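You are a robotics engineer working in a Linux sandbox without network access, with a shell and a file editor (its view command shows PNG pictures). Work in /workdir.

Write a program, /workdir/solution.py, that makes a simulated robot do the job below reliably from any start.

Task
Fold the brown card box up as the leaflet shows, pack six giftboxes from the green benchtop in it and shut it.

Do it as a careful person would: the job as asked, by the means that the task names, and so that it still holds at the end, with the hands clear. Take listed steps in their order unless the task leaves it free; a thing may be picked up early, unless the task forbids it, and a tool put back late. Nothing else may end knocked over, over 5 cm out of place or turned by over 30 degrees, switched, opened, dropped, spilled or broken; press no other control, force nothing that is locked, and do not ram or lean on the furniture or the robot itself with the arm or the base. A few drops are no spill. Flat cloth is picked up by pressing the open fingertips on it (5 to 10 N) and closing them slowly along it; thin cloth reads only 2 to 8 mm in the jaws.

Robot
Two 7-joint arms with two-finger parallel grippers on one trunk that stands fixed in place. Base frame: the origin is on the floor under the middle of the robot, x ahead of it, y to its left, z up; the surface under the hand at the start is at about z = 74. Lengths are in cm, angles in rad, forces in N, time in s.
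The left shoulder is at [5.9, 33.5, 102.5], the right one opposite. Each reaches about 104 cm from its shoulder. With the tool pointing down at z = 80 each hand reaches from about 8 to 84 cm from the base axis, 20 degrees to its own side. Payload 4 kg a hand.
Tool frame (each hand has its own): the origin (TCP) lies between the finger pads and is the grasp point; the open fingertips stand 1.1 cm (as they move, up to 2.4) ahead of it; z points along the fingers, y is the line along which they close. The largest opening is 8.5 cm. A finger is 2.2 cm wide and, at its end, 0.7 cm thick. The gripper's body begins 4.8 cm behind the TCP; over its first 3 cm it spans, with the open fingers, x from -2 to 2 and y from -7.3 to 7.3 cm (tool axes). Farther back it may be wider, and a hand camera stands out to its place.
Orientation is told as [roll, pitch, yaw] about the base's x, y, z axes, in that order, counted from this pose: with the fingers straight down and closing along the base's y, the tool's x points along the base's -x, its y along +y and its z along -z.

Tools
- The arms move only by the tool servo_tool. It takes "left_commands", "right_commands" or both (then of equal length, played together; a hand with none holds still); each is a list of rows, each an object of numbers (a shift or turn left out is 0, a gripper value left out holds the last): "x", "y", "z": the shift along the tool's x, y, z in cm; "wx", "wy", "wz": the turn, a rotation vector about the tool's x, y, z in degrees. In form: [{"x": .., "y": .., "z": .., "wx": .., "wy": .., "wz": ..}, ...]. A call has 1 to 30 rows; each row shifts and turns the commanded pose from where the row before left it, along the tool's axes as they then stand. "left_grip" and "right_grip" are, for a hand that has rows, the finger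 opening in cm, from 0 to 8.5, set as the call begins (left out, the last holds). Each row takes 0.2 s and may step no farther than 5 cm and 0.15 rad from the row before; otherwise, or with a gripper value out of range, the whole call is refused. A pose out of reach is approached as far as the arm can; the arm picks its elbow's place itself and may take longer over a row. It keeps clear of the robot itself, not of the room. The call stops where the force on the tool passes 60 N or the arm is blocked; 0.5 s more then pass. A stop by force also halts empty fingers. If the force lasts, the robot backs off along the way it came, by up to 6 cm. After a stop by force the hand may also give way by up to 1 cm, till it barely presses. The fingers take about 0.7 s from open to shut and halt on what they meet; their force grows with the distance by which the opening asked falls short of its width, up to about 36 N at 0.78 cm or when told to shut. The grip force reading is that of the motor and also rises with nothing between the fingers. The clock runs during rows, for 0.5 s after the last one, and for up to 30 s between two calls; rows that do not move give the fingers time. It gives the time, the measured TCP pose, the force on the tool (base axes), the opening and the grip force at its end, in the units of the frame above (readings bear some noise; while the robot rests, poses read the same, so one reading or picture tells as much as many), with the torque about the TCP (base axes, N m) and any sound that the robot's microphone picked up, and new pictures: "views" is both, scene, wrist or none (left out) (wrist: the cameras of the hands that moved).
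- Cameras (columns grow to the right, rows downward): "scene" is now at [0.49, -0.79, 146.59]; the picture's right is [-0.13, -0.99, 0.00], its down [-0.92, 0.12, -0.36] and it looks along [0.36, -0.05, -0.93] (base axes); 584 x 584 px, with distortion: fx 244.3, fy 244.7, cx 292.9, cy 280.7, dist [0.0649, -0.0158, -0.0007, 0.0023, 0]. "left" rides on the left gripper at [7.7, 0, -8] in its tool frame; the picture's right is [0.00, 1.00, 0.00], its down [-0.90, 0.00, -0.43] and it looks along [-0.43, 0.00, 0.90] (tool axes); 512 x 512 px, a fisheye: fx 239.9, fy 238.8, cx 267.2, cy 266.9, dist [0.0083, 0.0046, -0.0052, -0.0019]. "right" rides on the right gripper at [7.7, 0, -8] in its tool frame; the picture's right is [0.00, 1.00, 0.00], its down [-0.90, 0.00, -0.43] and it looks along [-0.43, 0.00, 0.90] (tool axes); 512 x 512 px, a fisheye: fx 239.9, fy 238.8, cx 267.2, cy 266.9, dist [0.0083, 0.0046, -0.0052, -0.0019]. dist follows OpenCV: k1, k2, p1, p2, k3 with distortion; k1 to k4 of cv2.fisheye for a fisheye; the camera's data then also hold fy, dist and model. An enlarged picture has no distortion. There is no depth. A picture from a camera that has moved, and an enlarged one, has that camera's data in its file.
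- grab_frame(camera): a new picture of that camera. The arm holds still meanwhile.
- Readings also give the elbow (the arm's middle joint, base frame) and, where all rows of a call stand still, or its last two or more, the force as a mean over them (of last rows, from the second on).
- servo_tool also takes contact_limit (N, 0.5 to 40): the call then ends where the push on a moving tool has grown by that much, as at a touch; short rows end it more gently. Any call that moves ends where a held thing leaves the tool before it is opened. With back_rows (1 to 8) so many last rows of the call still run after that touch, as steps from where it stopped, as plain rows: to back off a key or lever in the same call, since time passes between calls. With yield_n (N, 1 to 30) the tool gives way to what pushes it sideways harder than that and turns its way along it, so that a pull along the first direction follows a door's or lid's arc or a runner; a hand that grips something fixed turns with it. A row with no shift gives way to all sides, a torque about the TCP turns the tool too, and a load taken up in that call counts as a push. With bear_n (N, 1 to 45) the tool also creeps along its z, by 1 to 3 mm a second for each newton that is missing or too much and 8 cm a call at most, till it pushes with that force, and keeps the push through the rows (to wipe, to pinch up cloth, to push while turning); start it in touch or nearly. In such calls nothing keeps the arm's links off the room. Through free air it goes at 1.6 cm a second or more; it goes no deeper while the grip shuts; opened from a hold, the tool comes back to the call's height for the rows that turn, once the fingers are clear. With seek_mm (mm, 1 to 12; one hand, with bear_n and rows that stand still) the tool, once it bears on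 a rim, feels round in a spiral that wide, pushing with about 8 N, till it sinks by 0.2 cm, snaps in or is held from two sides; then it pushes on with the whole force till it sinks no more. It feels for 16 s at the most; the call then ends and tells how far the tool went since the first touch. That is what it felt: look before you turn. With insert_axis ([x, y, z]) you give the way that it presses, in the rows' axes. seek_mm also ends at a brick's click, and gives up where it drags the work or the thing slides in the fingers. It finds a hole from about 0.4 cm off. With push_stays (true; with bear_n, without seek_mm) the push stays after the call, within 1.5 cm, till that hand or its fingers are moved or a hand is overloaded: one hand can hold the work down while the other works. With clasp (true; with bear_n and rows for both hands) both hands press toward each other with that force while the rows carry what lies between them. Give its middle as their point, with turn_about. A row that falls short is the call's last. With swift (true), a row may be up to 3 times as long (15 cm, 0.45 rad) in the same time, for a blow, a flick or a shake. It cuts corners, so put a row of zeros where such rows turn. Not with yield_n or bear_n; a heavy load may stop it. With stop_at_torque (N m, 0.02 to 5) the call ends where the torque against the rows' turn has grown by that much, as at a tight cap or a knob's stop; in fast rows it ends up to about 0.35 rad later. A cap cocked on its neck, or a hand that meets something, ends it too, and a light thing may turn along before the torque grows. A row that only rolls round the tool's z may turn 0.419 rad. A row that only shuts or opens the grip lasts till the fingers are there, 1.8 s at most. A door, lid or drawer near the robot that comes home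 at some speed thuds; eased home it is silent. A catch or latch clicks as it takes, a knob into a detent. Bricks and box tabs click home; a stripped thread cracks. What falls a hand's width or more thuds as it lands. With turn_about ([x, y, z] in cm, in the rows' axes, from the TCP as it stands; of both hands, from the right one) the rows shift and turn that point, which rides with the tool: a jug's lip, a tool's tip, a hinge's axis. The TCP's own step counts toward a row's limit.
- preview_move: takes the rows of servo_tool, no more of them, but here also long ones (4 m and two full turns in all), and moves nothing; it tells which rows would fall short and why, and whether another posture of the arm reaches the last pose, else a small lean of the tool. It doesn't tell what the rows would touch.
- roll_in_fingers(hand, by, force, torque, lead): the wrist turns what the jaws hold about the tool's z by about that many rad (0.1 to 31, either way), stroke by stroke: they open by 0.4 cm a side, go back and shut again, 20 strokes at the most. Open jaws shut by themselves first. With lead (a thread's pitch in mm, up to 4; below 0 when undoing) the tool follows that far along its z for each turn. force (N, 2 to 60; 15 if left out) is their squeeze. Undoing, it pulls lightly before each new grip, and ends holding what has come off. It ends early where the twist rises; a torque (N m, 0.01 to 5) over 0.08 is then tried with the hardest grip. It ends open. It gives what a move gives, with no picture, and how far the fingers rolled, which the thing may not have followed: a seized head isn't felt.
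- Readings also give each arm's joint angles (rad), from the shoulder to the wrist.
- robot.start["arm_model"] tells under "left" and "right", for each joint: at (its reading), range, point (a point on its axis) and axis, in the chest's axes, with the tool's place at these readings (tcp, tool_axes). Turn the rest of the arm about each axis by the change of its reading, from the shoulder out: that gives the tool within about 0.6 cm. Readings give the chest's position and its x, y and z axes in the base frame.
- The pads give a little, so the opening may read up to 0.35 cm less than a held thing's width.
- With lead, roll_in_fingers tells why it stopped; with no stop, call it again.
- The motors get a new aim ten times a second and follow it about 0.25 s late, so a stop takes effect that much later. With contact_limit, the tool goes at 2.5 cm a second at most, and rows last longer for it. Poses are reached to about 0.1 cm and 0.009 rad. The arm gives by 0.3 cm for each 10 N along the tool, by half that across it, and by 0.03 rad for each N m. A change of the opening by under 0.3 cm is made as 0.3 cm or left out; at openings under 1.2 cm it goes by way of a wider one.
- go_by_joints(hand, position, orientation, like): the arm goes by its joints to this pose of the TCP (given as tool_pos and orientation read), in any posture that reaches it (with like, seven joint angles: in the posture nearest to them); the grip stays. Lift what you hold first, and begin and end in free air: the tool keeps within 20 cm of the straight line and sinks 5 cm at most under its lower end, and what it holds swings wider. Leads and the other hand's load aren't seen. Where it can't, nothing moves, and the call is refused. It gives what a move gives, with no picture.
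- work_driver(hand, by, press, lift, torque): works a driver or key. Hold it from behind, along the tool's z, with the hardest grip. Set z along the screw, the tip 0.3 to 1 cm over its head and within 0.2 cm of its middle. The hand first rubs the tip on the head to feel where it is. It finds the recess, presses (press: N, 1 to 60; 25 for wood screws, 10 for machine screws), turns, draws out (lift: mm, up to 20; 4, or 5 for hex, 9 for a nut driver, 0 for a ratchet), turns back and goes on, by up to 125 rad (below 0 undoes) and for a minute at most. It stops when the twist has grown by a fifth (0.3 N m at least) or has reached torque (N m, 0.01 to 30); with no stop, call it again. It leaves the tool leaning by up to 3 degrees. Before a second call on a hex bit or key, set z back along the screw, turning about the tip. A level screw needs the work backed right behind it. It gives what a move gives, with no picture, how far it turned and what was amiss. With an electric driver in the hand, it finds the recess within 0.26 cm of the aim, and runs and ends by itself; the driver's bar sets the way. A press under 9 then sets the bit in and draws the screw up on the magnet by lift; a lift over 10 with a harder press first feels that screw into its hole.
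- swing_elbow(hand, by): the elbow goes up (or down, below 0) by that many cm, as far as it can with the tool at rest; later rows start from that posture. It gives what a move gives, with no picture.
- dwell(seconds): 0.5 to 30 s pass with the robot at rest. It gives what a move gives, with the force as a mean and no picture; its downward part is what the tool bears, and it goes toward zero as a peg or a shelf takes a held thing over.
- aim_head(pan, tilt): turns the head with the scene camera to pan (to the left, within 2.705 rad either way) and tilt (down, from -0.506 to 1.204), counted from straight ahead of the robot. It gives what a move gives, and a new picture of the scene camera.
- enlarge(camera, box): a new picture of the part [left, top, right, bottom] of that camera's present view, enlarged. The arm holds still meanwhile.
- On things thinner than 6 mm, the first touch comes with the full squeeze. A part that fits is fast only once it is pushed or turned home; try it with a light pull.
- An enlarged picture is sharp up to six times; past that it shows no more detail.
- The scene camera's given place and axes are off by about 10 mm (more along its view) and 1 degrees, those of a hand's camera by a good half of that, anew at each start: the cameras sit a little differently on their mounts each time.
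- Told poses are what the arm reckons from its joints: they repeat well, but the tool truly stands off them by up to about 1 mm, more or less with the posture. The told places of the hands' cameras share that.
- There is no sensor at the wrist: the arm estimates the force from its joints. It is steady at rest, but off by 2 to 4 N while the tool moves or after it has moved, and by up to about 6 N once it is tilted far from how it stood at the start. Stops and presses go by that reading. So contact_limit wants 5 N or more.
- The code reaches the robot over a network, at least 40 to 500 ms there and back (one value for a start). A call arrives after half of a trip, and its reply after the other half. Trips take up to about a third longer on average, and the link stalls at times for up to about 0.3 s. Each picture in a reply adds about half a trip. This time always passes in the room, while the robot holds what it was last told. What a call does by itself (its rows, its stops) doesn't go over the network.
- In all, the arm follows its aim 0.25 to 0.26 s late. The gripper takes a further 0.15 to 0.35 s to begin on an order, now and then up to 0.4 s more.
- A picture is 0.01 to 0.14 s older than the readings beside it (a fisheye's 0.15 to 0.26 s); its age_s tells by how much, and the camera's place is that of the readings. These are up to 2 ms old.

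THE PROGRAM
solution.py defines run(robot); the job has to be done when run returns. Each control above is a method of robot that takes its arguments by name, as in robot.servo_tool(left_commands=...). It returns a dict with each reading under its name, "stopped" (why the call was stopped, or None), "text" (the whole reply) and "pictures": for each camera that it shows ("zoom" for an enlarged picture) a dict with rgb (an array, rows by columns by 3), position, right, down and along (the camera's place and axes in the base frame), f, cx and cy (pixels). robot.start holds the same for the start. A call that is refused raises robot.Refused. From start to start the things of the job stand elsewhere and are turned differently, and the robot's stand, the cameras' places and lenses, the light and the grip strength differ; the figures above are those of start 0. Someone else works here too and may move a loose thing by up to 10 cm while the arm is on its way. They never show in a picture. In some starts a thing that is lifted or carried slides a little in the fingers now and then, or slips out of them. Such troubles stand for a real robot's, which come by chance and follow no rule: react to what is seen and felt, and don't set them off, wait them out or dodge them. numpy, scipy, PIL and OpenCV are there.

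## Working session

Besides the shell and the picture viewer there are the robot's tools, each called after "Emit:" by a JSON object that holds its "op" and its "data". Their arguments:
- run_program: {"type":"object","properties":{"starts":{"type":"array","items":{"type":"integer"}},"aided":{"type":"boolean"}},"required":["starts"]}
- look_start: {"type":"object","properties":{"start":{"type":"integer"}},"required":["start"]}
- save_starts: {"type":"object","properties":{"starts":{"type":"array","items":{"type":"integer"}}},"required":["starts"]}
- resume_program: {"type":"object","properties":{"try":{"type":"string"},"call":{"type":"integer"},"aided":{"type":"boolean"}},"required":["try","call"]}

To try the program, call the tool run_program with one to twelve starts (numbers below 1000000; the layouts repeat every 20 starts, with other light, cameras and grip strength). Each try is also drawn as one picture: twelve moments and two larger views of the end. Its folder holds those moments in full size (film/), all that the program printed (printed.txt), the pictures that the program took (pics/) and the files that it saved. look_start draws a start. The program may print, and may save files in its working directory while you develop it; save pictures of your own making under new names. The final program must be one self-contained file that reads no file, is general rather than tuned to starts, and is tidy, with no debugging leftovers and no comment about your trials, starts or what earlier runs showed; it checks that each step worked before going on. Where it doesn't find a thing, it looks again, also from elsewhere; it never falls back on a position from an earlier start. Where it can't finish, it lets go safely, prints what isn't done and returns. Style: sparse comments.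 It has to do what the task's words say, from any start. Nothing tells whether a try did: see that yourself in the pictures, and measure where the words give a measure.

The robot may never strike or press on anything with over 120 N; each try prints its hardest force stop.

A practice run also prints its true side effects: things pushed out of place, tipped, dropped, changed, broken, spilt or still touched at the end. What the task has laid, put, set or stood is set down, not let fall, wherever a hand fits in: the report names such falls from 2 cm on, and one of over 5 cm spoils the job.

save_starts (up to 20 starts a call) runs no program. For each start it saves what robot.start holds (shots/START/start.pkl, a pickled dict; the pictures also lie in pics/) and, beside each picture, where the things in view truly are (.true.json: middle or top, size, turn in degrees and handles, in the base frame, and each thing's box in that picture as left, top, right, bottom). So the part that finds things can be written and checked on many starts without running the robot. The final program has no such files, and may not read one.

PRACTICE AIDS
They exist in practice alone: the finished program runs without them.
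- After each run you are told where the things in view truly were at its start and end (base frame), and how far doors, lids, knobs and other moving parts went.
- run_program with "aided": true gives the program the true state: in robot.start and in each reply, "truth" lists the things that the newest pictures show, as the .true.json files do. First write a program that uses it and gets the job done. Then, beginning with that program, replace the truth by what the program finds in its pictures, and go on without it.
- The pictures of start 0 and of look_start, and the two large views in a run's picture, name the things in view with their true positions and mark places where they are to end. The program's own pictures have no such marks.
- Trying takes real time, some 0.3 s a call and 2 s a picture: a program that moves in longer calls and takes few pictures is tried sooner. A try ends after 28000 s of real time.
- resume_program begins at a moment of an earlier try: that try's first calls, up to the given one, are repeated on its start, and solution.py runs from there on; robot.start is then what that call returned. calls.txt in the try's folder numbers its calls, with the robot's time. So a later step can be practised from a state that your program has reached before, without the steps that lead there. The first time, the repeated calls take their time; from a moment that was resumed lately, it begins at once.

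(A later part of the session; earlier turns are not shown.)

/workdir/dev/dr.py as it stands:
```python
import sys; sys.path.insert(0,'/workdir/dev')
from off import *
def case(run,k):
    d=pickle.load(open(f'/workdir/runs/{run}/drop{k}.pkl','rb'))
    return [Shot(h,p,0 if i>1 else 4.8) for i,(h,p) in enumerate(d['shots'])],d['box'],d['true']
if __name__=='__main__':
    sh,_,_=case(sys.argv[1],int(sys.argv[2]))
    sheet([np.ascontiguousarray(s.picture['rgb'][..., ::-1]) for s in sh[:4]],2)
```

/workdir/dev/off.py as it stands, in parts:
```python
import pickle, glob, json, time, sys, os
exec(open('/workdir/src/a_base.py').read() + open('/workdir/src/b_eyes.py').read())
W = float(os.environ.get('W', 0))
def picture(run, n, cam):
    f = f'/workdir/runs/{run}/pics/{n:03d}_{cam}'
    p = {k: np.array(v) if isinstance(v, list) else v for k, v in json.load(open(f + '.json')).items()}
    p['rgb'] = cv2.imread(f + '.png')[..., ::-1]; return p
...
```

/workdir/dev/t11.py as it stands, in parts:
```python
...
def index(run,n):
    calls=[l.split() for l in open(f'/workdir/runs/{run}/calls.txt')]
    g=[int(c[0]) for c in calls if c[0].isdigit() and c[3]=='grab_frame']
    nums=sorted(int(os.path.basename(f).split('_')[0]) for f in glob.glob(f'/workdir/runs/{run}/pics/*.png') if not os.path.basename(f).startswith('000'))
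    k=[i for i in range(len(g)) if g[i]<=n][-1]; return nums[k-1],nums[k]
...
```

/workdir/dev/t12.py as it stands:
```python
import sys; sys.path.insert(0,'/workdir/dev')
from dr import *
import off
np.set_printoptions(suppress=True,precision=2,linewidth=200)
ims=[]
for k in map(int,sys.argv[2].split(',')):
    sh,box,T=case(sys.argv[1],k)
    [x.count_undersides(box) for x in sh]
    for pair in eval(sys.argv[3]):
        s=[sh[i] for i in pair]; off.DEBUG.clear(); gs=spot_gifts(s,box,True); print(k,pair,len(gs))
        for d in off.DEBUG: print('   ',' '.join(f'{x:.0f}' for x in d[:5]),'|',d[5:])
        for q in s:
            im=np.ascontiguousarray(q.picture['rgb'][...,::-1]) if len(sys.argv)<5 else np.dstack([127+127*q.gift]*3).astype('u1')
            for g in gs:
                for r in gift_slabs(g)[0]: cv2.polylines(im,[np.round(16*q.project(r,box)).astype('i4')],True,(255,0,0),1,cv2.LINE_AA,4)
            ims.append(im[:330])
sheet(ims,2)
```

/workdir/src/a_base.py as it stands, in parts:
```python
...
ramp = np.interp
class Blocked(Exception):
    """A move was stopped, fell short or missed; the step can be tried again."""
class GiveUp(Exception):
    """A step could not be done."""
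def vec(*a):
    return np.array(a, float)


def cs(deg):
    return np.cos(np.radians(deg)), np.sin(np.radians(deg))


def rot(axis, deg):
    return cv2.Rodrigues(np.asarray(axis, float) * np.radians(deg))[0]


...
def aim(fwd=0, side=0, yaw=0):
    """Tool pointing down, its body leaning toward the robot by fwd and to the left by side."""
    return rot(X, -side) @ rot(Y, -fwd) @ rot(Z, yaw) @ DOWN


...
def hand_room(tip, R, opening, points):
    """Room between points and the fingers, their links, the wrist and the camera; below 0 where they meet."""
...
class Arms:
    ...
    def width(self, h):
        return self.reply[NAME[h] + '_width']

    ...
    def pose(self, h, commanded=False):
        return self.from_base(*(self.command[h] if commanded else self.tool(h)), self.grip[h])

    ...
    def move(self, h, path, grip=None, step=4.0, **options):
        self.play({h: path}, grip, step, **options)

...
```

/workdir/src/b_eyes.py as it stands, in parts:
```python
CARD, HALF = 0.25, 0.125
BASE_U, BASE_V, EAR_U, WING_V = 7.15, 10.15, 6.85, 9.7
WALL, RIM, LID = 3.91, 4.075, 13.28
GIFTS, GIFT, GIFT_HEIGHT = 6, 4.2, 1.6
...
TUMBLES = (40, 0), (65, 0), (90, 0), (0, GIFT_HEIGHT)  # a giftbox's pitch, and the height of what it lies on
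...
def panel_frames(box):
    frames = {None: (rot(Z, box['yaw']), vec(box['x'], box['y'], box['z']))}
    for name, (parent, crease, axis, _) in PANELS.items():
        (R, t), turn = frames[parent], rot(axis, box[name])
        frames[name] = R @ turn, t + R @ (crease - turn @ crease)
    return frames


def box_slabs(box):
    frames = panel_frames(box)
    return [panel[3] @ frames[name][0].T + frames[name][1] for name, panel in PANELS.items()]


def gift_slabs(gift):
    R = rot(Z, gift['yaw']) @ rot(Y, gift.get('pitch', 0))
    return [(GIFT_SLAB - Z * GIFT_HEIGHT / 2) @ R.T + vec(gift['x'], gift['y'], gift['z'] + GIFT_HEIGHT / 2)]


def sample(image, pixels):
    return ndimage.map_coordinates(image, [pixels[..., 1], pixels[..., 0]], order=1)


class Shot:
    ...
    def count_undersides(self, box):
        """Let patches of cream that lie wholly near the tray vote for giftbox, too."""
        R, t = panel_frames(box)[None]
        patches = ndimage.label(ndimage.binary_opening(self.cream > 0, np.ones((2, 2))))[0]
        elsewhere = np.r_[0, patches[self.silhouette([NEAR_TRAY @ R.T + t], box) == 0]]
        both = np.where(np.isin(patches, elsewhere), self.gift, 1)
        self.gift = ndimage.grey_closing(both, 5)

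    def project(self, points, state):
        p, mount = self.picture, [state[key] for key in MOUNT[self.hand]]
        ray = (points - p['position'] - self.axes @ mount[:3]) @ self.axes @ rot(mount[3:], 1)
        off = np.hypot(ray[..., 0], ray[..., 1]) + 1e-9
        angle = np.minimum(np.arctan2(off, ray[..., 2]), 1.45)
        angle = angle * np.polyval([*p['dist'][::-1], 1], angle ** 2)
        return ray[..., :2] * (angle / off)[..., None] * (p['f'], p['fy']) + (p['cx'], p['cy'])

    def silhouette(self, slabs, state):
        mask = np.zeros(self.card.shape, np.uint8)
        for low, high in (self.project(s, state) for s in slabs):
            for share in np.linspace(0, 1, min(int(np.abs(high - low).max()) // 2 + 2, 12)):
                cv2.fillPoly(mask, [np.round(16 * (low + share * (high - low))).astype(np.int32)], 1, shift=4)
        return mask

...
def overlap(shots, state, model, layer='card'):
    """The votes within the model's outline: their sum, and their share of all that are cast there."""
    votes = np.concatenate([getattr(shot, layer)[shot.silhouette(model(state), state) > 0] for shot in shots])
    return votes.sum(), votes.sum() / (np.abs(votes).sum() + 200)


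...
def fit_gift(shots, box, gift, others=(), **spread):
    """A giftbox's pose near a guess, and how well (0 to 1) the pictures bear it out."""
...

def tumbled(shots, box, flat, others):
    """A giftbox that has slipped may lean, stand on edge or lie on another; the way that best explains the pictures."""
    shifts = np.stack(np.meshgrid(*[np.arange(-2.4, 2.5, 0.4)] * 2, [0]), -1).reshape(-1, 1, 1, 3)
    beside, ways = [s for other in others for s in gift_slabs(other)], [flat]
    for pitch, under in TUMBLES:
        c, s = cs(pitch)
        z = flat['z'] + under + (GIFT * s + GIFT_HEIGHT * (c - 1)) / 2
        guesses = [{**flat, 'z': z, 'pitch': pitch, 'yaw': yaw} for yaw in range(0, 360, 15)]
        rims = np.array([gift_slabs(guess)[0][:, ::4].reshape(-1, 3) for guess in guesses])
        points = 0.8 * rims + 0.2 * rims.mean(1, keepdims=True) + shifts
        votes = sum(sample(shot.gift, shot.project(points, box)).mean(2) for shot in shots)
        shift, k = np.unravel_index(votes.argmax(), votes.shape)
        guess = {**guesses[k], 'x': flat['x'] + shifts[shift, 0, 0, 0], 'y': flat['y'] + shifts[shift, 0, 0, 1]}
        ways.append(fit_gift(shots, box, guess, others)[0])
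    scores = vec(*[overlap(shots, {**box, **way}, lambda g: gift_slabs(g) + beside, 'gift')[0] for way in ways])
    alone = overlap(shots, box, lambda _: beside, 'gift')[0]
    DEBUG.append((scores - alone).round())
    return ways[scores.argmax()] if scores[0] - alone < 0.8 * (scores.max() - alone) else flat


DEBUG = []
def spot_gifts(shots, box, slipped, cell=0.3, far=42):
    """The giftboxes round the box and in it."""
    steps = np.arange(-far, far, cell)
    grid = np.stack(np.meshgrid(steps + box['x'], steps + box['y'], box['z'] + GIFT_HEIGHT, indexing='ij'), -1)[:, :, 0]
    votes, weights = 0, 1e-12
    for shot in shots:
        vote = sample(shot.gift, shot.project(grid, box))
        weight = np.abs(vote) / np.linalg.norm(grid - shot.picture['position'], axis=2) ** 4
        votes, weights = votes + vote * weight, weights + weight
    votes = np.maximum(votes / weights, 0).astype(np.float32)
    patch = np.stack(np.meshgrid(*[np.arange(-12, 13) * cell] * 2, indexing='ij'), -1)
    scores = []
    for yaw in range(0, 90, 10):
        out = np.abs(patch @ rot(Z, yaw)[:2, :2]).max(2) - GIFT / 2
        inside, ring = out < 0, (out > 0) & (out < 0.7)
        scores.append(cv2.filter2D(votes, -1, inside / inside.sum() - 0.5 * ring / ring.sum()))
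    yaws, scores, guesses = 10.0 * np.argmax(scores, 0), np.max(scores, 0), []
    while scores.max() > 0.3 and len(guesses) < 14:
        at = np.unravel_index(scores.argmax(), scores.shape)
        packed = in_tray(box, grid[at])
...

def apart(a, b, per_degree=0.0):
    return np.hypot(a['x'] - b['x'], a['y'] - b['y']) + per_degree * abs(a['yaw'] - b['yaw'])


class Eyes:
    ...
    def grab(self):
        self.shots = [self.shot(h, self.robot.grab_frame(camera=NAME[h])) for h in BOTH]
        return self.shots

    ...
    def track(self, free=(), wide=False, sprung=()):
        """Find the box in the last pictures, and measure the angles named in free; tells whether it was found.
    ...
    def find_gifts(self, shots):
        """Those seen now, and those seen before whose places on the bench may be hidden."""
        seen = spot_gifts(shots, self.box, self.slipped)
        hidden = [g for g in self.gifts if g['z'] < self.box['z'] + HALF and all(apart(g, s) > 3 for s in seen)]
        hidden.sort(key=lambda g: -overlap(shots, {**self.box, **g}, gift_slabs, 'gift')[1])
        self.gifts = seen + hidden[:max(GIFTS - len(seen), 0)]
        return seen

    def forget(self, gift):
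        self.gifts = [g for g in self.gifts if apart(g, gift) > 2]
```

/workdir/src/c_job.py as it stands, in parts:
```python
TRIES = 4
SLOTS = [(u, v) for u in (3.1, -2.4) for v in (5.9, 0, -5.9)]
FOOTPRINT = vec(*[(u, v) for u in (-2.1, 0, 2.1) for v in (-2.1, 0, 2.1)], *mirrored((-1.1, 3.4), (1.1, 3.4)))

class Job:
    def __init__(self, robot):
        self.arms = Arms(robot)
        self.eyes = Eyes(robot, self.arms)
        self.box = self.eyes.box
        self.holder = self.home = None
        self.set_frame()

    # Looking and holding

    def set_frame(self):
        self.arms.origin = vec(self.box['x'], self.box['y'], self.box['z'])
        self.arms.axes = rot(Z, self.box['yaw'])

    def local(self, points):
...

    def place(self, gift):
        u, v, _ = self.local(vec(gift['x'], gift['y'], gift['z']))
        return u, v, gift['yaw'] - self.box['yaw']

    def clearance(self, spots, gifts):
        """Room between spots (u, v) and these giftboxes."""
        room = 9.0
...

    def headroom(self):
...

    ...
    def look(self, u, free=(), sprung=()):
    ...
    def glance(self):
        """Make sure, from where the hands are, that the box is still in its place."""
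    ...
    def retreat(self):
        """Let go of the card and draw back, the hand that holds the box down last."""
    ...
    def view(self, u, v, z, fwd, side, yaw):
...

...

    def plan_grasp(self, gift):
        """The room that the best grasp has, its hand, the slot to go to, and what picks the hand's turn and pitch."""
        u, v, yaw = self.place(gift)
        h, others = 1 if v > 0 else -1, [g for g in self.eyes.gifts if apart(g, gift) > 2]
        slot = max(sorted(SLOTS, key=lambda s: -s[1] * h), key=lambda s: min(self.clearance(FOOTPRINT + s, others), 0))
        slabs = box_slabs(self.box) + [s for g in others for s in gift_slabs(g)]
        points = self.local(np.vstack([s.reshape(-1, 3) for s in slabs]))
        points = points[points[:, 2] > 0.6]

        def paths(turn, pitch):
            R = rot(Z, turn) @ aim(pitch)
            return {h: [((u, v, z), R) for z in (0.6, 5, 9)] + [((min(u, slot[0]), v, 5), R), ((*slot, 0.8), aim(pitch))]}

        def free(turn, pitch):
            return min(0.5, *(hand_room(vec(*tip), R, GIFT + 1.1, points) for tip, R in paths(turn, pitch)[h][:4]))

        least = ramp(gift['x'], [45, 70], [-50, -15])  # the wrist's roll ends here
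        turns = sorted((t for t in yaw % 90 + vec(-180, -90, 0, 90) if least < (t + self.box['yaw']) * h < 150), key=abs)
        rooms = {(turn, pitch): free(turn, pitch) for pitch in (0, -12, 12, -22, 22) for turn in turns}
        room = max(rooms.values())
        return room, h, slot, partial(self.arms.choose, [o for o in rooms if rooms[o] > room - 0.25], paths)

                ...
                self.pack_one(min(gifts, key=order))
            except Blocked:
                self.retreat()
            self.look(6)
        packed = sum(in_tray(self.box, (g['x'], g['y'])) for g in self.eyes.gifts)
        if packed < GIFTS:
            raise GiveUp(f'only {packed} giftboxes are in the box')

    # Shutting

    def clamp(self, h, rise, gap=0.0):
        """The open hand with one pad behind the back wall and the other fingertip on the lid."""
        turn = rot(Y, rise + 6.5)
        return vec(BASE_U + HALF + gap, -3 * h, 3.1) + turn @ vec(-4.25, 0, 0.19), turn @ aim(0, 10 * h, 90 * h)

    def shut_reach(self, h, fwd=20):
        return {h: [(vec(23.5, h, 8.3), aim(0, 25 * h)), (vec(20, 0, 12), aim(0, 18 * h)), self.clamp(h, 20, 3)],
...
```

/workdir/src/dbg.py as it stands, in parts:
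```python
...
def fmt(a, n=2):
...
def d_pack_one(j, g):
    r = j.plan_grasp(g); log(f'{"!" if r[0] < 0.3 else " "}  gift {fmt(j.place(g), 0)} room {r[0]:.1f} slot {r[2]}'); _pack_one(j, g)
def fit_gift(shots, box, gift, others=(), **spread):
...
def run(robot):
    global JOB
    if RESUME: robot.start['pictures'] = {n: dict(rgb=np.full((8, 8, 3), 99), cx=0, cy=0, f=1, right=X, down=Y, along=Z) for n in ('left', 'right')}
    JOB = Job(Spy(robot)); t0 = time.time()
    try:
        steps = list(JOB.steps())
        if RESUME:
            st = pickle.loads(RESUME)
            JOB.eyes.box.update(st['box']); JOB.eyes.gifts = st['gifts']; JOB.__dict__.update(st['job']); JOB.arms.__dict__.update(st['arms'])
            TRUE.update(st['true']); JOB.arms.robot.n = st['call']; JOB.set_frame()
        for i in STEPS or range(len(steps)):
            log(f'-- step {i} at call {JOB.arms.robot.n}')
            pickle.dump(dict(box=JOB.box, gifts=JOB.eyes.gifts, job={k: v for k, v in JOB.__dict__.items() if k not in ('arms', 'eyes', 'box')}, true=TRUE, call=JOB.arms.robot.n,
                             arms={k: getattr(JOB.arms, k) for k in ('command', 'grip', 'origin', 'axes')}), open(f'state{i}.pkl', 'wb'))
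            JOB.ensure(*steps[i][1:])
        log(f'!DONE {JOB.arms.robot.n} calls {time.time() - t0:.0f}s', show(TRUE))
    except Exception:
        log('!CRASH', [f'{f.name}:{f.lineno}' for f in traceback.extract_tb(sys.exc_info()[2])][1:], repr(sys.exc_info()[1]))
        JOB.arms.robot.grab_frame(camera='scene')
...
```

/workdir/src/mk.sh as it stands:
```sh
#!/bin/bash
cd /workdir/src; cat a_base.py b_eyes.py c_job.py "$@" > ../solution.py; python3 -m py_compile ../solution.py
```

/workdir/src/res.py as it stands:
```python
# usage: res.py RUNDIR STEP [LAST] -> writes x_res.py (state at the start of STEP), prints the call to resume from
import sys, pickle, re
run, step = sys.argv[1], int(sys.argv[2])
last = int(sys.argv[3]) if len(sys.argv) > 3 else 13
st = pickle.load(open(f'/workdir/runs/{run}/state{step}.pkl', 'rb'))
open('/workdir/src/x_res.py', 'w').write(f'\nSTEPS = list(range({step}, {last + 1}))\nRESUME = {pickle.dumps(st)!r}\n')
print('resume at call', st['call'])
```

View /workdir/pics/sheet.png

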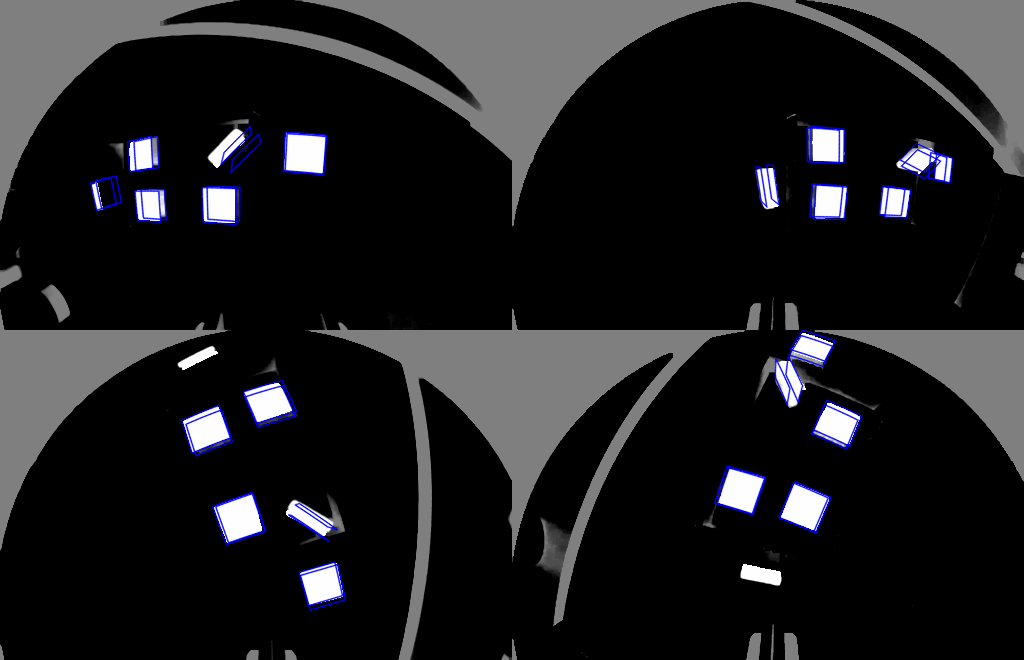

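```bash
cd /workdir; python3 - <<'E'
p='/workdir/src/b_eyes.py'; s=open(p).read()
a=s.index('def tumbled'); b=s.index('def apart')
s=s[:a]+'''def tumbled(shots, box, flat, others):
    """A giftbox that has slipped may lean, stand on edge or lie on another; the way that best explains the pictures."""
    shifts = np.stack(np.meshgrid(*[np.arange(-3, 3.1, 0.3)] * 2, [0]), -1).reshape(-1, 1, 1, 3)
    beside, ways = [s for other in others for s in gift_slabs(other)], [flat]
    for pitch, under in TUMBLES:
        c, s = cs(pitch)
        z = flat['z'] + under + (GIFT * s + GIFT_HEIGHT * (c - 1)) / 2
        guesses = [{**flat, 'z': z, 'pitch': pitch, 'yaw': yaw} for yaw in range(0, 360, 15)]
        rims = np.array([gift_slabs(guess)[0].reshape(-1, 3) for guess in guesses])
        tops = (0.85 * rims + 0.15 * rims.mean(1, keepdims=True))[:, np.argsort(-rims[0, :, 2], kind='stable')[:30:2]]
        votes = sum(sample(shot.gift, shot.project(tops + shifts, box)).mean(2) for shot in shots)
        shift, k = np.unravel_index(ndimage.uniform_filter1d(votes, 2, 1, mode='wrap').argmax(), votes.shape)
        ways.append({**guesses[k], **dict(zip('xy', shifts[shift, 0, 0, :2] + (flat['x'], flat['y'])))})

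    def score(slabs):
        # Faces in the shade or behind a wall vote wrongly against a giftbox.
        return sum(np.maximum(shot.gift, -0.3)[shot.silhouette(slabs, box) > 0].sum() for shot in shots)

    scores = vec(*[score(gift_slabs(way) + beside) for way in ways]) - score(beside)
    DEBUG.append(scores.round())
    return ways[scores.argmax()] if scores[0] < 0.85 * scores.max() > 100 else flat


DEBUG = []
def spot_gifts(shots, box, slipped, cell=0.3, far=42):
    """The giftboxes round the box and in it."""
    steps = np.arange(-far, far, cell)
    grid = np.stack(np.meshgrid(steps + box['x'], steps + box['y'], box['z'] + GIFT_HEIGHT, indexing='ij'), -1)[:, :, 0]
    votes, weights = 0, 1e-12
    for shot in shots:
        vote, ray = sample(shot.gift, shot.project(grid, box)), shot.picture['position'] - grid
        walled_off = in_tray(box, grid) != in_tray(box, grid + ray * (RIM - GIFT_HEIGHT) / ray[..., 2:])
        weight = np.abs(vote) * ~(walled_off & (vote < 0)) / np.linalg.norm(ray, axis=2) ** 4
        votes, weights = votes + vote * weight, weights + weight
    votes = np.maximum(votes / weights, 0).astype(np.float32)
    patch = np.stack(np.meshgrid(*[np.arange(-12, 13) * cell] * 2, indexing='ij'), -1)
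    scores = []
    for yaw in range(0, 90, 10):
        out = np.abs(patch @ rot(Z, yaw)[:2, :2]).max(2) - GIFT / 2
        inside, ring = out < 0, (out > 0) & (out < 0.7)
        scores.append(cv2.filter2D(votes, -1, inside / inside.sum() - 0.5 * ring / ring.sum()))
    yaws, scores, guesses = 10.0 * np.argmax(scores, 0), np.max(scores, 0), []
    scores[in_tray(box, grid, 7)] += 0.15 * slipped
    while scores.max() > 0.35 and len(guesses) < 14:
        at = np.unravel_index(scores.argmax(), scores.shape)
        packed = in_tray(box, grid[at])
        guesses.append({'x': grid[at][0], 'y': grid[at][1], 'z': box['z'] + CARD * packed, 'yaw': yaws[at], 'pitch': 0})
        scores[np.linalg.norm(grid - grid[at], axis=2) < 3.8] = 0
    gifts = []
    for k, guess in enumerate(guesses):
        others = gifts + guesses[k + 1:]
        shot = max(shots, key=lambda s: overlap([s], {**box, **guess}, gift_slabs, 'gift')[0])
        flat, filled, rim = fit_gift([shot], box, guess, others)
        DEBUG.append(np.zeros(5)); n = len(DEBUG)
        gift = tumbled(shots, box, flat, others) if slipped and in_tray(box, spot(flat), 7) else flat
        if len(DEBUG) > n: DEBUG.pop(-2)
        DEBUG[-1] = np.r_[DEBUG[-1], filled, rim, (vec(gift['x'] - box['x'], gift['y'] - box['y'], 0) @ rot(Z, box['yaw']))[:2], gift['yaw'] - box['yaw']]
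        if gift is not flat or filled > 0.35 and rim > 0.3:
            gifts.append(gift)
    return gifts


def spot(thing):
    return vec(thing['x'], thing['y'], thing['z'])


def in_tray(box, points, margin=0):
    return (np.abs((points - spot(box)) @ rot(Z, box['yaw']))[..., :2] < vec(BASE_U, BASE_V) + margin).all(-1)


'''+s[b:]
s=s.replace("R, t = panel_frames(box)[None]\n","R, t = panel_frames(box)[None]\n")
s=s.replace("frames = {None: (rot(Z, box['yaw']), vec(box['x'], box['y'], box['z']))}","frames = {None: (rot(Z, box['yaw']), spot(box))}")
s=s.replace("@ R.T + vec(gift['x'], gift['y'], gift['z'] + GIFT_HEIGHT / 2)]","@ R.T + spot(gift) + Z * GIFT_HEIGHT / 2]").replace("gift.get('pitch', 0)","gift['pitch']")
open(p,'w').write(s)
E
python3 dev/t12.py 055_start1 5 "[(0,1),(2,3),(0,1,2,3)]"; python3 dev/t11.py; SL=0 python3 dev/t11.py
```

```text
5 (0, 1) 6
    1906 1560 613 1019 1654 | [ 0.74  1.   -3.03 15.06 -2.53]
    1737 1307 1135 1307 1071 | [ 0.56  0.5   3.07  5.3  -8.8 ]
    1679 1218 908 1145 1149 | [ 0.55  0.56  3.02 -5.07 -4.89]
    1598 1067 618 809 1241 | [ 0.58  0.72 -4.01 -5.59 -1.07]
    257 373 576 541 260 | [ -0.07   0.19   0.82 -12.72 103.14]
    516 679 1048 907 552 | [  0.23   0.34  -3.64   7.2  223.14]
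5 (2, 3) 6
    1932 1542 1375 1300 1679 | [ 0.56  0.72 -3.03 15.45 -3.28]
    2619 1648 1730 1611 2250 | [ 0.66  0.91  2.88 -4.96 -3.55]
    2644 2067 1660 1486 2184 | [ 0.67  0.75  3.06  5.51 -4.56]
    2434 2275 1610 1309 2309 | [ 0.61  0.53 -4.21 -5.41 -2.24]
    1038 964 1266 1143 875 | [  0.28   0.22  -4.01   7.49 223.14]
    358 176 346 511 136 | [ -0.23   0.31   0.79 -12.98 298.14]
5 (0, 1, 2, 3) 5
    3848 2130 1829 2635 2548 | [ 0.74  1.   -3.03 15.06 -2.53]
    4295 3067 2698 2767 2953 | [ 0.66  0.91  2.88 -4.96 -3.55]
    4399 3442 2813 2618 3239 | [ 0.67  0.78  3.05  5.51 -4.53]
    4024 3363 1988 2701 3736 | [ 0.61  0.53 -4.21 -5.41 -2.24]
    1593 1463 2246 2237 1053 | [  0.23   0.34  -3.93   7.29 223.14]
62 looks; seen 342 true 372 err p50/p90/p99 [0.15 0.28 0.45] time 0.67
054_start13 311 5 6 ['0.2@[3. 6.] p0 z1.8']
054_start13 358 5 6 ['0.2@[3. 6.] p0 z1.8']
054_start13 384 4 6 ['0.3@[3. 6.] p0 z1.8']
62 looks; seen 343 true 372 err p50/p90/p99 [0.15 0.29 0.45] time 0.16
```

View /workdir/pics/sheet.png

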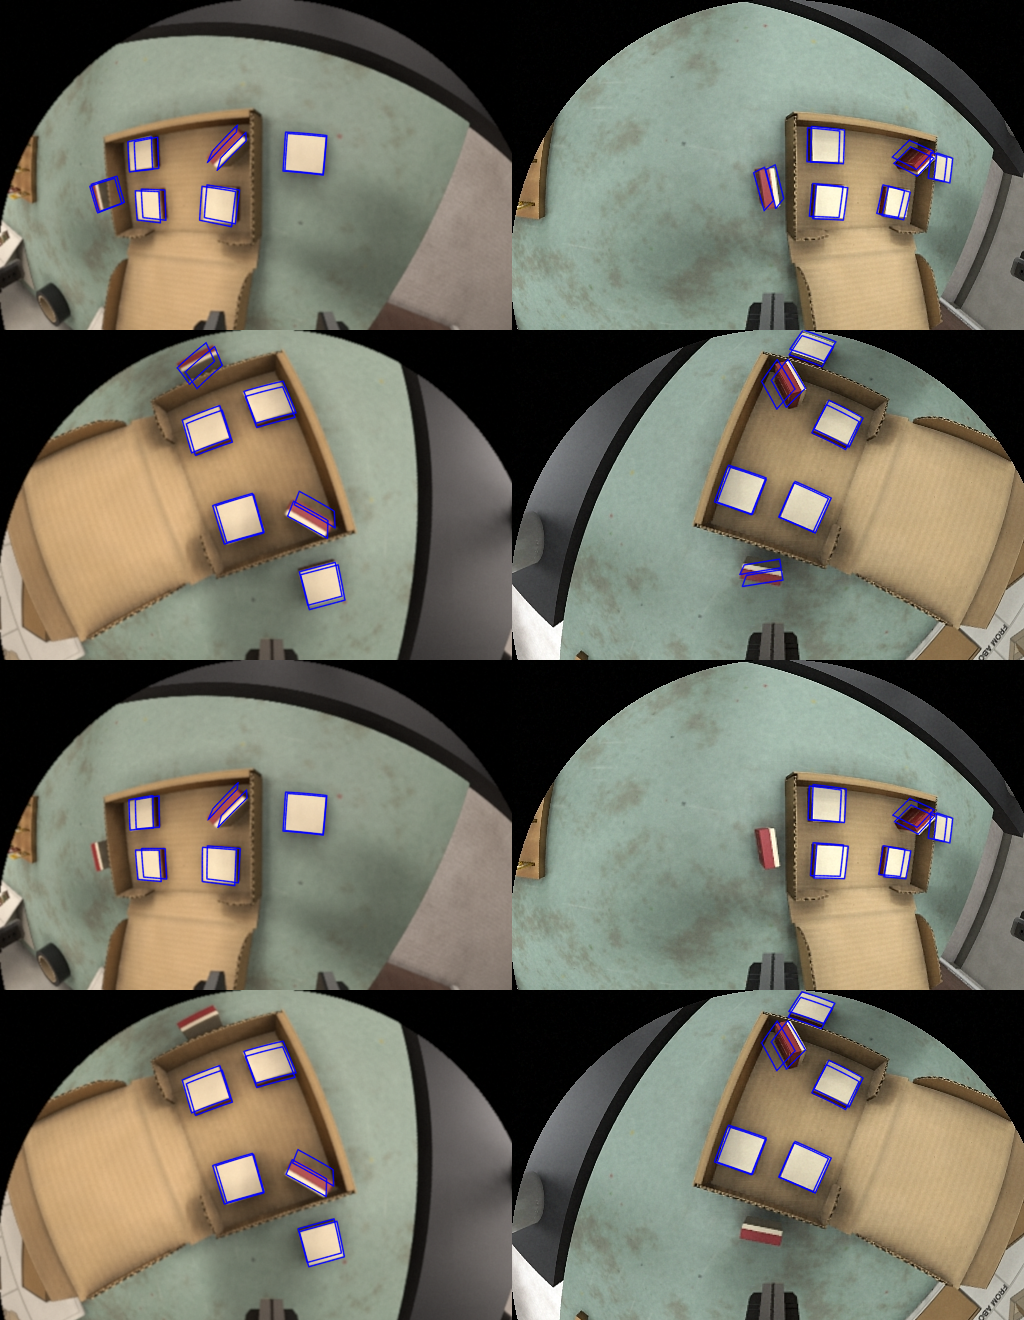

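```bash
cd /workdir; python3 - <<'E'
p='/workdir/src/b_eyes.py'; s=open(p).read()
s=s.replace("    DEBUG.append(scores.round())\n","").replace("DEBUG = []\n","").replace("        DEBUG.append(np.zeros(5)); n = len(DEBUG)\n","").replace("        if len(DEBUG) > n: DEBUG.pop(-2)\n","")
s=''.join(l for l in s.splitlines(True) if 'DEBUG' not in l)
s=s.replace('''        """Those seen now, and those seen before whose places on the bench may be hidden."""''','''        """Those seen now, and those seen before whose places may be hidden."""''')
s=s.replace("hidden = [g for g in self.gifts if g['z'] < self.box['z'] + HALF and all(","hidden = [g for g in self.gifts if all(")
open(p,'w').write(s)

p='/workdir/src/c_job.py'; s=open(p).read()
s=s.replace("SLOTS = [(u, v) for u in (3.1, -2.4) for v in (5.9, 0, -5.9)]\n","SLOTS = [(3.1, 0), (3.1, 5.9), (-2.4, 5.9), (-2.4, -5.9), (3.1, -5.9), (-2.4, 0)]  # in the left hand's order\n")
s=s.replace("u, v, _ = self.local(vec(gift['x'], gift['y'], gift['z']))","u, v, _ = self.local(spot(gift))")
s=s.replace("""                self.set_frame()
                return self.eyes.find_gifts(shots)""","""                self.set_frame()
                self.eyes.gifts = [g for g in self.eyes.gifts if g['z'] < self.box['z'] + HALF]
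                return self.eyes.find_gifts(shots)""")
a=s.index('    def plan_grasp'); b=s.index('    # Shutting')
s=s[:a]+'''    def inside(self, gift):
        return in_tray(self.box, spot(gift))

    def others(self, gift):
        return [g for g in self.eyes.gifts if apart(g, gift) > 2]

    def obstacles(self, gift):
        slabs = box_slabs(self.box) + [s for g in self.others(gift) for s in gift_slabs(g)]
        points = self.local(np.vstack([s.reshape(-1, 3) for s in slabs]))
        return points[points[:, 2] > 0.7]

    def plan_grasp(self, gift):
        """The room that the best grasp has, its hand, the slot to go to, and what picks the hand's turn and pitch."""
        u, v, yaw = self.place(gift)
        h, points = 1 if v > 0 else -1, self.obstacles(gift)
        slot = max(SLOTS[::h], key=lambda s: min(self.clearance(FOOTPRINT + s, self.others(gift)), -0.3))

        def paths(turn, pitch):
            R = rot(Z, turn) @ aim(pitch)
            return {h: [((u, v, z), R) for z in (0.6, 5, 9)] + [((slot[0], v, 5), R), ((*slot, 0.8), aim(pitch))]}

        def free(turn, pitch):
            return min(0.5, *(hand_room(vec(*tip), R, GIFT + 1.1, points) for tip, R in paths(turn, pitch)[h][:4]))

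        least = ramp(gift['x'], [45, 70], [-50, -15])  # the wrist's roll ends here
        turns = sorted((t for t in yaw % 90 + vec(-180, -90, 0, 90) if least < (t + self.box['yaw']) * h < 150), key=abs)
        rooms = {(turn, pitch): free(turn, pitch) for pitch in (0, -12, 12, -22, 22) for turn in turns}
        room = max(rooms.values())
        return room, h, slot, partial(self.arms.choose, [o for o in rooms if rooms[o] > room - 0.25], paths)

    def drag(self, h, gift):
        """Draw a giftbox by its top to where it has more room; one that stands or leans comes to lie flat."""
        arms, points, (u, v, yaw) = self.arms, self.obstacles(gift), self.place(gift)

        def room(shift):
            same_side = in_tray(self.box, spot(gift) + arms.axes @ shift) == self.inside(gift)
            return same_side, np.linalg.norm((points - shift)[:, :2] - (u, v), axis=1).min()

        if gift['pitch']:
            shifts = [way * vec(*cs(yaw), 0) for way in (3, -3)]
        else:
            shifts = [far * vec(*cs(a), 0) for far in (1, 2, 3) for a in range(0, 360, 30)]
        shift, rim = max(shifts, key=room), self.local(gift_slabs(gift)[0].reshape(-1, 3))
        top, R = rim[rim[:, 2] > rim[:, 2].max() - 0.8].mean(0), aim(0, 25 * h * (abs(v) > 14 and u > 4))
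        arms.move(h, [((*top[:2], self.headroom()), R), (top + 2 * Z, R), (top + 2 * Z, R)], grip=0)
        self.eyes.forget(gift)
        with suppress(Blocked):
            arms.move(h, [((*top[:2], 1.2), R)], step=0.2, contact_limit=5)
        tip = arms.pose(h)[0] - 0.2 * Z
        arms.move(h, [(tip, R), (tip + shift, R), (tip + shift, R)], step=0.3)
        arms.move(h, [(tip + shift + 4 * Z, R)], step=1)

    def pack_one(self, gift):
        arms, eyes = self.arms, self.eyes
        room, h, slot, pick = self.plan_grasp(gift)
        if room < 0 or gift['pitch']:
            return self.drag(h, gift)
        turn, pitch = pick()
        (u, v, yaw), held = self.place(gift), aim(pitch)
        R, depth = rot(Z, turn) @ held, 0.5 + 1.1 * abs(cs(pitch)[1])
        arms.move(h, [((u, v, self.headroom()), R)] + [((u, v, 7), R)] * 3, grip=GIFT + 1.1)
        self.glance()
        eyes.forget(gift)
        gift = min(eyes.find_gifts(eyes.shots), key=partial(apart, gift), default=None)
        if gift is None or gift['pitch'] or np.hypot(*np.subtract(self.place(gift)[:2], (u, v))) > 1.5:
            raise Blocked('the giftbox has moved')
        u, v, seen_yaw = self.place(gift)
        R, z = rot(Z, turn + (seen_yaw - yaw + 45) % 90 - 45) @ held, gift['z'] - self.box['z'] + depth
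        arms.move(h, [((u, v, 4.5), R)])
        arms.move(h, [((u, v, z), R)], step=0.5, contact_limit=10)
        arms.move(h, [((u, v, z), R)] * 4, grip=GIFT - 0.3)
        if arms.width(h) < GIFT - 0.17:
            raise Blocked('missed the giftbox')
        eyes.forget(gift)
        try:
            self.carry(h, R, held, slot, depth)
        finally:
            if arms.width(h) > GIFT - 0.17:
                self.set_down(h, depth)

    def carry(self, h, R, held, slot, depth):
        """Take a giftbox round the lid's wing and just over the side, and line it up with its slot."""
        arms, z = self.arms, depth + RIM + 0.65
        u, v, _ = arms.pose(h)[0]
        arms.move(h, [((u, v, z), R)], step=1.2, carrying=True)
        arms.move(h, [((slot[0], v, z), R)] + [((*slot, z), held)] * 3, step=3.5, carrying=True)
        self.eyes.grab()
        self.eyes.track()
        self.set_frame()
        tip, R = arms.pose(h)
        x, y, bottom = arms.origin + arms.axes @ (tip - depth * Z)
        guess = {'x': x, 'y': y, 'z': bottom, 'yaw': np.degrees(np.arctan2(*(arms.axes @ R)[:2, 1] * (-1, 1))), 'pitch': 0.0}
        gift, filled, _ = fit_gift([s for s in self.eyes.shots if s.hand == h], self.box, guess, z=0.2, pitch=4, yaw=1)
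        slid = self.place(gift)[0] - tip[0] if filled > 0.4 else 0
        arms.move(h, [((slot[0] - slid, slot[1], z), held)], step=1.5, carrying=True)

    def set_down(self, h, depth):
        tip, R = self.arms.pose(h, True)
        with suppress(Blocked):
            self.arms.move(h, [((*tip[:2], depth), R)], step=0.4, carrying=True, contact_limit=8)
        tip = self.arms.pose(h)[0] + 0.1 * Z
        self.arms.move(h, [(tip, R)] * 3 + [(tip + 6 * Z, R)], grip=GIFT + 0.6, step=1.5)

    def astray(self):
        """The giftboxes yet to be moved: first those in the tray that stand high or take up two slots."""
        def needs_moving(gift):
            taken = sum(self.clearance(FOOTPRINT + slot, [gift]) < -0.3 for slot in SLOTS)
            return not self.inside(gift) or gift['z'] > self.box['z'] + 1 or (taken > 1 and not all(map(self.inside, gifts)))

        gifts = self.eyes.gifts
        return sorted(filter(needs_moving, gifts),
                      key=lambda g: (not self.inside(g), -self.plan_grasp(g)[0], abs(self.place(g)[0] - 3)))

    def pack(self):
        eyes, misses = self.eyes, 0
        for _ in range(4 * GIFTS):
            for u, v in ((-6, 22), (2, 13), (16, 22)):
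                if len(eyes.gifts) < GIFTS:
                    eyes.find_gifts(self.view(u, v, self.headroom() + 2, 0, 5, 70))
                    eyes.slipped |= len(eyes.gifts) < GIFTS
            gifts = self.astray()
            if not gifts:
                break
            try:
                self.pack_one(gifts[misses // 2 % len(gifts)])
                misses = 0
            except Blocked:
                eyes.slipped, misses = True, misses + 1
                self.retreat()
            self.look(6)
        packed = sum(map(self.inside, eyes.gifts))
        if packed < GIFTS:
            raise GiveUp(f'only {packed} giftboxes are in the box')

'''+s[b:]
open(p,'w').write(s)
E
grep -n "spot" src/c_job.py src/a_base.py | cut -c1-150
```

```text
src/c_job.py:26:        u, v, _ = self.local(spot(gift))
src/c_job.py:29:    def clearance(self, spots, gifts):
src/c_job.py:30:        """Room between spots (u, v) and these giftboxes."""
src/c_job.py:33:            out = np.abs((np.asarray(spots) - (u, v)) @ rot(Z, yaw)[:2, :2]) - GIFT / 2
src/c_job.py:142:            normal, spot = out * s - Z * c, root + Z * HALF + (length - 0.6) * (out * c + Z * s)
src/c_job.py:143:            return spot + normal * (HALF + stand_off(normal, R) - 0.3), R
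src/c_job.py:154:            spots = [(u + du, (hinge + length + dv) * h) for du in (-1.2, 0, 1.2) for dv in (0, 1.2, 2.4, 3.6)]
src/c_job.py:155:            return min(self.clearance(spots, self.eyes.gifts), 0.5)
src/c_job.py:275:            spot = vec(-7.3, 0, RIM) + ramp(a, [20, 85], [3.6, 2.7]) * along
src/c_job.py:276:            R, _ = turn(spot[0] - 1, 25)
src/c_job.py:277:            return spot + normal * (HALF + stand_off(normal, R) - ramp(a, [0, 60], [-0.3, 0.35])), R
src/c_job.py:303:            arms.move(h, [shut(*spot) for spot in ((-14.3, 2.8), (-12.8, 4), (-11.2, 5.2), (-9.9, 6.1))], step=0.5)
src/c_job.py:407:        return in_tray(self.box, spot(gift))
src/c_job.py:441:            same_side = in_tray(self.box, spot(gift) + arms.axes @ shift) == self.inside(gift)
src/c_job.py:565:            spot = self.flap_crease(90, 90 - rise) + 1.7 * vec(-c, 0, s) + (HALF + gap) * vec(s, 0, c)
src/c_job.py:566:            return spot + tucking[:, 0] * 1.1 - 3 * h * Y
src/a_base.py:209:    def press(self, h, spot, R, newtons, sideways=0.04):
src/a_base.py:210:        """Set the shut fingertips on a spot and press, without dragging it."""
src/a_base.py:211:        tip = vec(*spot) + Z * stand_off(Z, R)
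```

```bash
cd /workdir; python3 - <<'E'
import re
for p in ('/workdir/src/b_eyes.py','/workdir/src/c_job.py'):
    s=open(p).read(); s=re.sub(r'\bspot\((box|gift|flat|thing)\)',r'position(\1)',s); open(p,'w').write(s)
p='/workdir/src/c_job.py'; s=open(p).read()
s=s.replace("""        points = self.local(np.vstack([s.reshape(-1, 3) for s in slabs]))
        return points[points[:, 2] > 0.7]
""","""        return self.local(np.vstack([s.reshape(-1, 3) for s in slabs]))
""")
s=s.replace("""        h, points = 1 if v > 0 else -1, self.obstacles(gift)
""","""        h, points = 1 if v > 0 else -1, self.obstacles(gift)
        points = points[points[:, 2] > 0.6]
""")
s=s.replace("""                self.pack_one(gifts[misses // 2 % len(gifts)])
                misses = 0
            except Blocked:
                eyes.slipped, misses = True, misses + 1
                self.retreat()
            self.look(6)
""","""                self.pack_one(gifts[turns // 3 % len(gifts)])
            except Blocked:
                eyes.slipped = True
                self.retreat()
            self.look(6)
            turns = turns + 1 if len(self.astray()) >= len(gifts) else 0
""").replace("eyes, misses = self.eyes, 0","eyes, turns = self.eyes, 0")
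s=s.replace("""        for _ in range(4 * GIFTS):""","""        for _ in range(5 * GIFTS):""")
open(p,'w').write(s)
p='/workdir/src/dbg.py'; s=open(p).read()
s=s.replace("""gift {fmt(j.place(g), 0)} room {r[0]:.1f} slot {r[2]}')""","""[{j.arms.robot.n}] gift {fmt(j.place(g), 0)} p{g["pitch"]} z{g["z"] - j.box["z"]:.1f} room {r[0]:.1f} slot {r[2]}')""").replace('''"!" if r[0] < 0.3 else''','''"!" if r[0] < 0.3 or g["pitch"] or j.inside(g) else''')
s=s.replace("JOB.eyes.gifts = st['gifts']","JOB.eyes.gifts = [{'pitch': 0, **g} for g in st['gifts']]")
open(p,'w').write(s)
E
cat > src/x_drop.py <<'E'

DROPS = [(-3.0, 8.0, 20), None, (0, 11.8, 10), None, None, (2, 9.5, 30), None, (-2, 8.3, 0), None, (1, 11.5, 0), None, None, (-3, 8.2, 25)]
_carry = Job.carry
def x_carry(j, h, R, held, slot, depth):
    arms = j.arms; d = DROPS.pop(0) if DROPS else None
    if not d or abs(arms.pose(h)[0][1]) < 10: return _carry(j, h, R, held, slot, depth)
    du, dv, t = d
    z = depth + RIM + 0.65; u, v, _ = arms.pose(h)[0]
    arms.move(h, [((u, v, z), R)], step=1.2, carrying=True)
    turn = rot(Z, t) @ held
    arms.move(h, [((min(u, 3.1), v, z), R), ((du, (dv + 0.3) * h, z), turn)], step=2.5, carrying=True)
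    arms.move(h, [((du, (dv + 0.3) * h, z), turn), ((du, (dv - 3) * h, z), turn)], step=1.2, grip=5.2)
    raise Blocked('dropped')
Job.carry = x_carry
E
python3 src/res.py 054_start1 12 13; src/mk.sh dbg.py x_res.py x_drop.py
```

```text
resume at call 239
```

Emit:
{"op": "resume_program", "data": {"try": "054_start1", "call": 239, "aided": true}}

```text
start 1: the program ran to its end; ended at 896 s after 168 calls; force stops 0; side effects: giftbox was let fall 4 cm into its place; picture: runs/056_start1/film.png
truly, at the start (base frame, cm): brown card box middle [38.3, -2.6, 74.1], turned -74.0 degrees; giftbox middle [48.8, 20.1, 74.8], turned -81.0 degrees; brown card box inside top [38.5, -2.6, 74.3], turned -74.0 degrees; giftbox middle [42.3, -32.3, 74.8], turned -53.0 degrees; giftbox middle [49.8, -19.8, 74.8], turned -105.0 degrees; giftbox middle [24.5, -25.0, 74.8], turned -63.0 degrees; giftbox middle [30.3, 20.3, 74.8], turned -69.0 degrees; giftbox middle [37.0, 19.7, 74.8], turned -82.0 degrees; brown card box left lid wing middle [52.5, 13.1, 74.1], turned to 0.0 degrees (shut 90.0, open 0.0); brown card box left back ear middle [43.7, 11.5, 74.1], turned to 0.0 degrees (shut 90.0, open 0.0); brown card box lid middle [55.4, 2.3, 74.1], turned to 0.0 degrees (shut 90.0, open 0.0); brown card box lid flap middle [63.2, 4.6, 74.1], turned to 0.0 degrees (shut 90.0, open 0.0); brown card box back wall middle [47.1, -0.1, 74.1], turned to -0.0 degrees (shut 90.0, open 0.0); brown card box left side middle [35.0, 9.0, 74.1], turned to 0.0 degrees (shut 90.0, open 0.0); brown card box right back ear middle [50.4, -11.7, 74.1], turned to 0.0 degrees (shut 90.0, open 0.0); brown card box right side middle [41.7, -14.3, 74.1], turned to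 0.0 degrees (shut 90.0, open 0.0)
truly, at the end (base frame, cm): brown card box middle [37.8, -2.8, 74.1], turned -74.0 degrees; brown card box right lid wing middle [40.7, -11.9, 77.3], turned to 94.0 degrees (shut 90.0, open 0.0); brown card box right side middle [40.5, -12.5, 76.1], turned to 89.9 degrees (shut 90.0, open 0.0); brown card box left lid wing middle [35.5, 6.6, 77.3], turned to 92.9 degrees (shut 90.0, open 0.0); brown card box left side middle [35.0, 7.0, 76.1], turned to 89.9 degrees (shut 90.0, open 0.0); brown card box lid middle [38.5, -2.5, 78.7], turned to 88.1 degrees (shut 90.0, open 0.0); brown card box back wall middle [44.8, -0.8, 76.1], turned to 86.1 degrees (shut 90.0, open 0.0); brown card box lid flap middle [32.0, -4.4, 77.9], turned to 88.8 degrees (shut 90.0, open 0.0); brown card box wall top middle [31.1, -4.6, 78.0], turned to 94.4 degrees (shut 90.0, open 0.0); brown card box inner wall middle [31.5, -4.5, 76.1], turned to 84.6 degrees (shut 90.0, open 0.0); brown card box front wall middle [30.8, -4.7, 76.1], turned to 89.2 degrees (shut 90.0, open 0.0); yellow earring card middle [48.5, -48.4, 77.5], turned -90.0 degrees; yellow earring card middle [42.7, -48.4, 77.5], turned -90.0 degrees; green earring card middle [36.9, -48.4, 77.5], turned -90.0 degrees; leaflet middle [78.2, 0.2, 87.3], turned -89.0 degrees; red earring card middle [48.5, -55.0, 77.5], turned -90.0 degrees
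truly, parts that move: brown card box left lid wing turns from 90 (shut) to 0 (open) degrees: 0 at the start, 0 to 94.1 on the way, 92.9 at the end; brown card box left back ear turns from 90 (shut) to 0 (open) degrees: 0 at the start, 0 to 90 on the way, 89.2 at the end; brown card box lid turns from 90 (shut) to 0 (open) degrees: 0 at the start, 0 to 88.5 on the way, 88.1 at the end; brown card box lid flap turns from 90 (shut) to 0 (open) degrees: 0 at the start, 0 to 92.7 on the way, 88.8 at the end; brown card box back wall turns from 90 (shut) to 0 (open) degrees: -0 at the start, -0 to 90.6 on the way, 86.1 at the end; brown card box left side turns from 90 (shut) to 0 (open) degrees: 0 at the start, 0 to 89.9 on the way, 89.9 at the end; brown card box right back ear turns from 90 (shut) to 0 (open) degrees: 0 at the start, 0 to 89.2 on the way, 89.2 at the end; brown card box right side turns from 90 (shut) to 0 (open) degrees: 0 at the start, 0 to 89.9 on the way, 89.9 at the end
```

```bash
cd /workdir; grep "^!\| gift (\|gifts seen" runs/056_start1/log.txt | cut -c1-150 | grep -v RETREAT | head -70
```

```text
   [239] gift (6 22 -9) p0 z0.0 room 0.5 slot (3.1, 0)
   [255] gift (7 -19 -31) p0 z0.0 room 0.5 slot (-2.4, 0)
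   [272] gift (-1 25 4) p0 z0.0 room 0.5 slot (3.1, 0)
!  [288] gift (-0 13 283) p65 z1.4 room 0.5 slot (3.1, 0)
!  [290] drag:1054 stopped in row 13 (left hand): the force on the tool changed by as much as was asked; the commanded pose now lies on the row's line
   [295] gift (-1 16 11) p0 z0.0 room 0.5 slot (3.1, 0)
   [312] gift (-4 -29 21) p0 z0.0 room 0.5 slot (3.1, -5.9)
   [329] gift (17 19 -14) p0 z0.0 room 0.5 slot (3.1, 5.9)
!  [345] gift (3 7 283) p65 z1.7 room -0.4 slot (3.1, 5.9)
!  [347] drag:1054 stopped in row 12 (left hand): the force on the tool changed by as much as was asked; the commanded pose now lies on the row's line
!  [352] gift (4 5 5) p0 z0.2 room -0.1 slot (3.1, 5.9)
!  [354] drag:1054 stopped in row 13 (left hand): the force on the tool changed by as much as was asked; the commanded pose now lies on the row's line
   [359] gift (-19 -18 10) p0 z0.0 room 0.5 slot (-2.4, -5.9)
 [407] gifts seen 0 known 0 true 6
!DONE 407 calls 477s S:90/90 EF:90/90 EB:89/89 F:89/94/85 B:86/88/89 W:93/94
```

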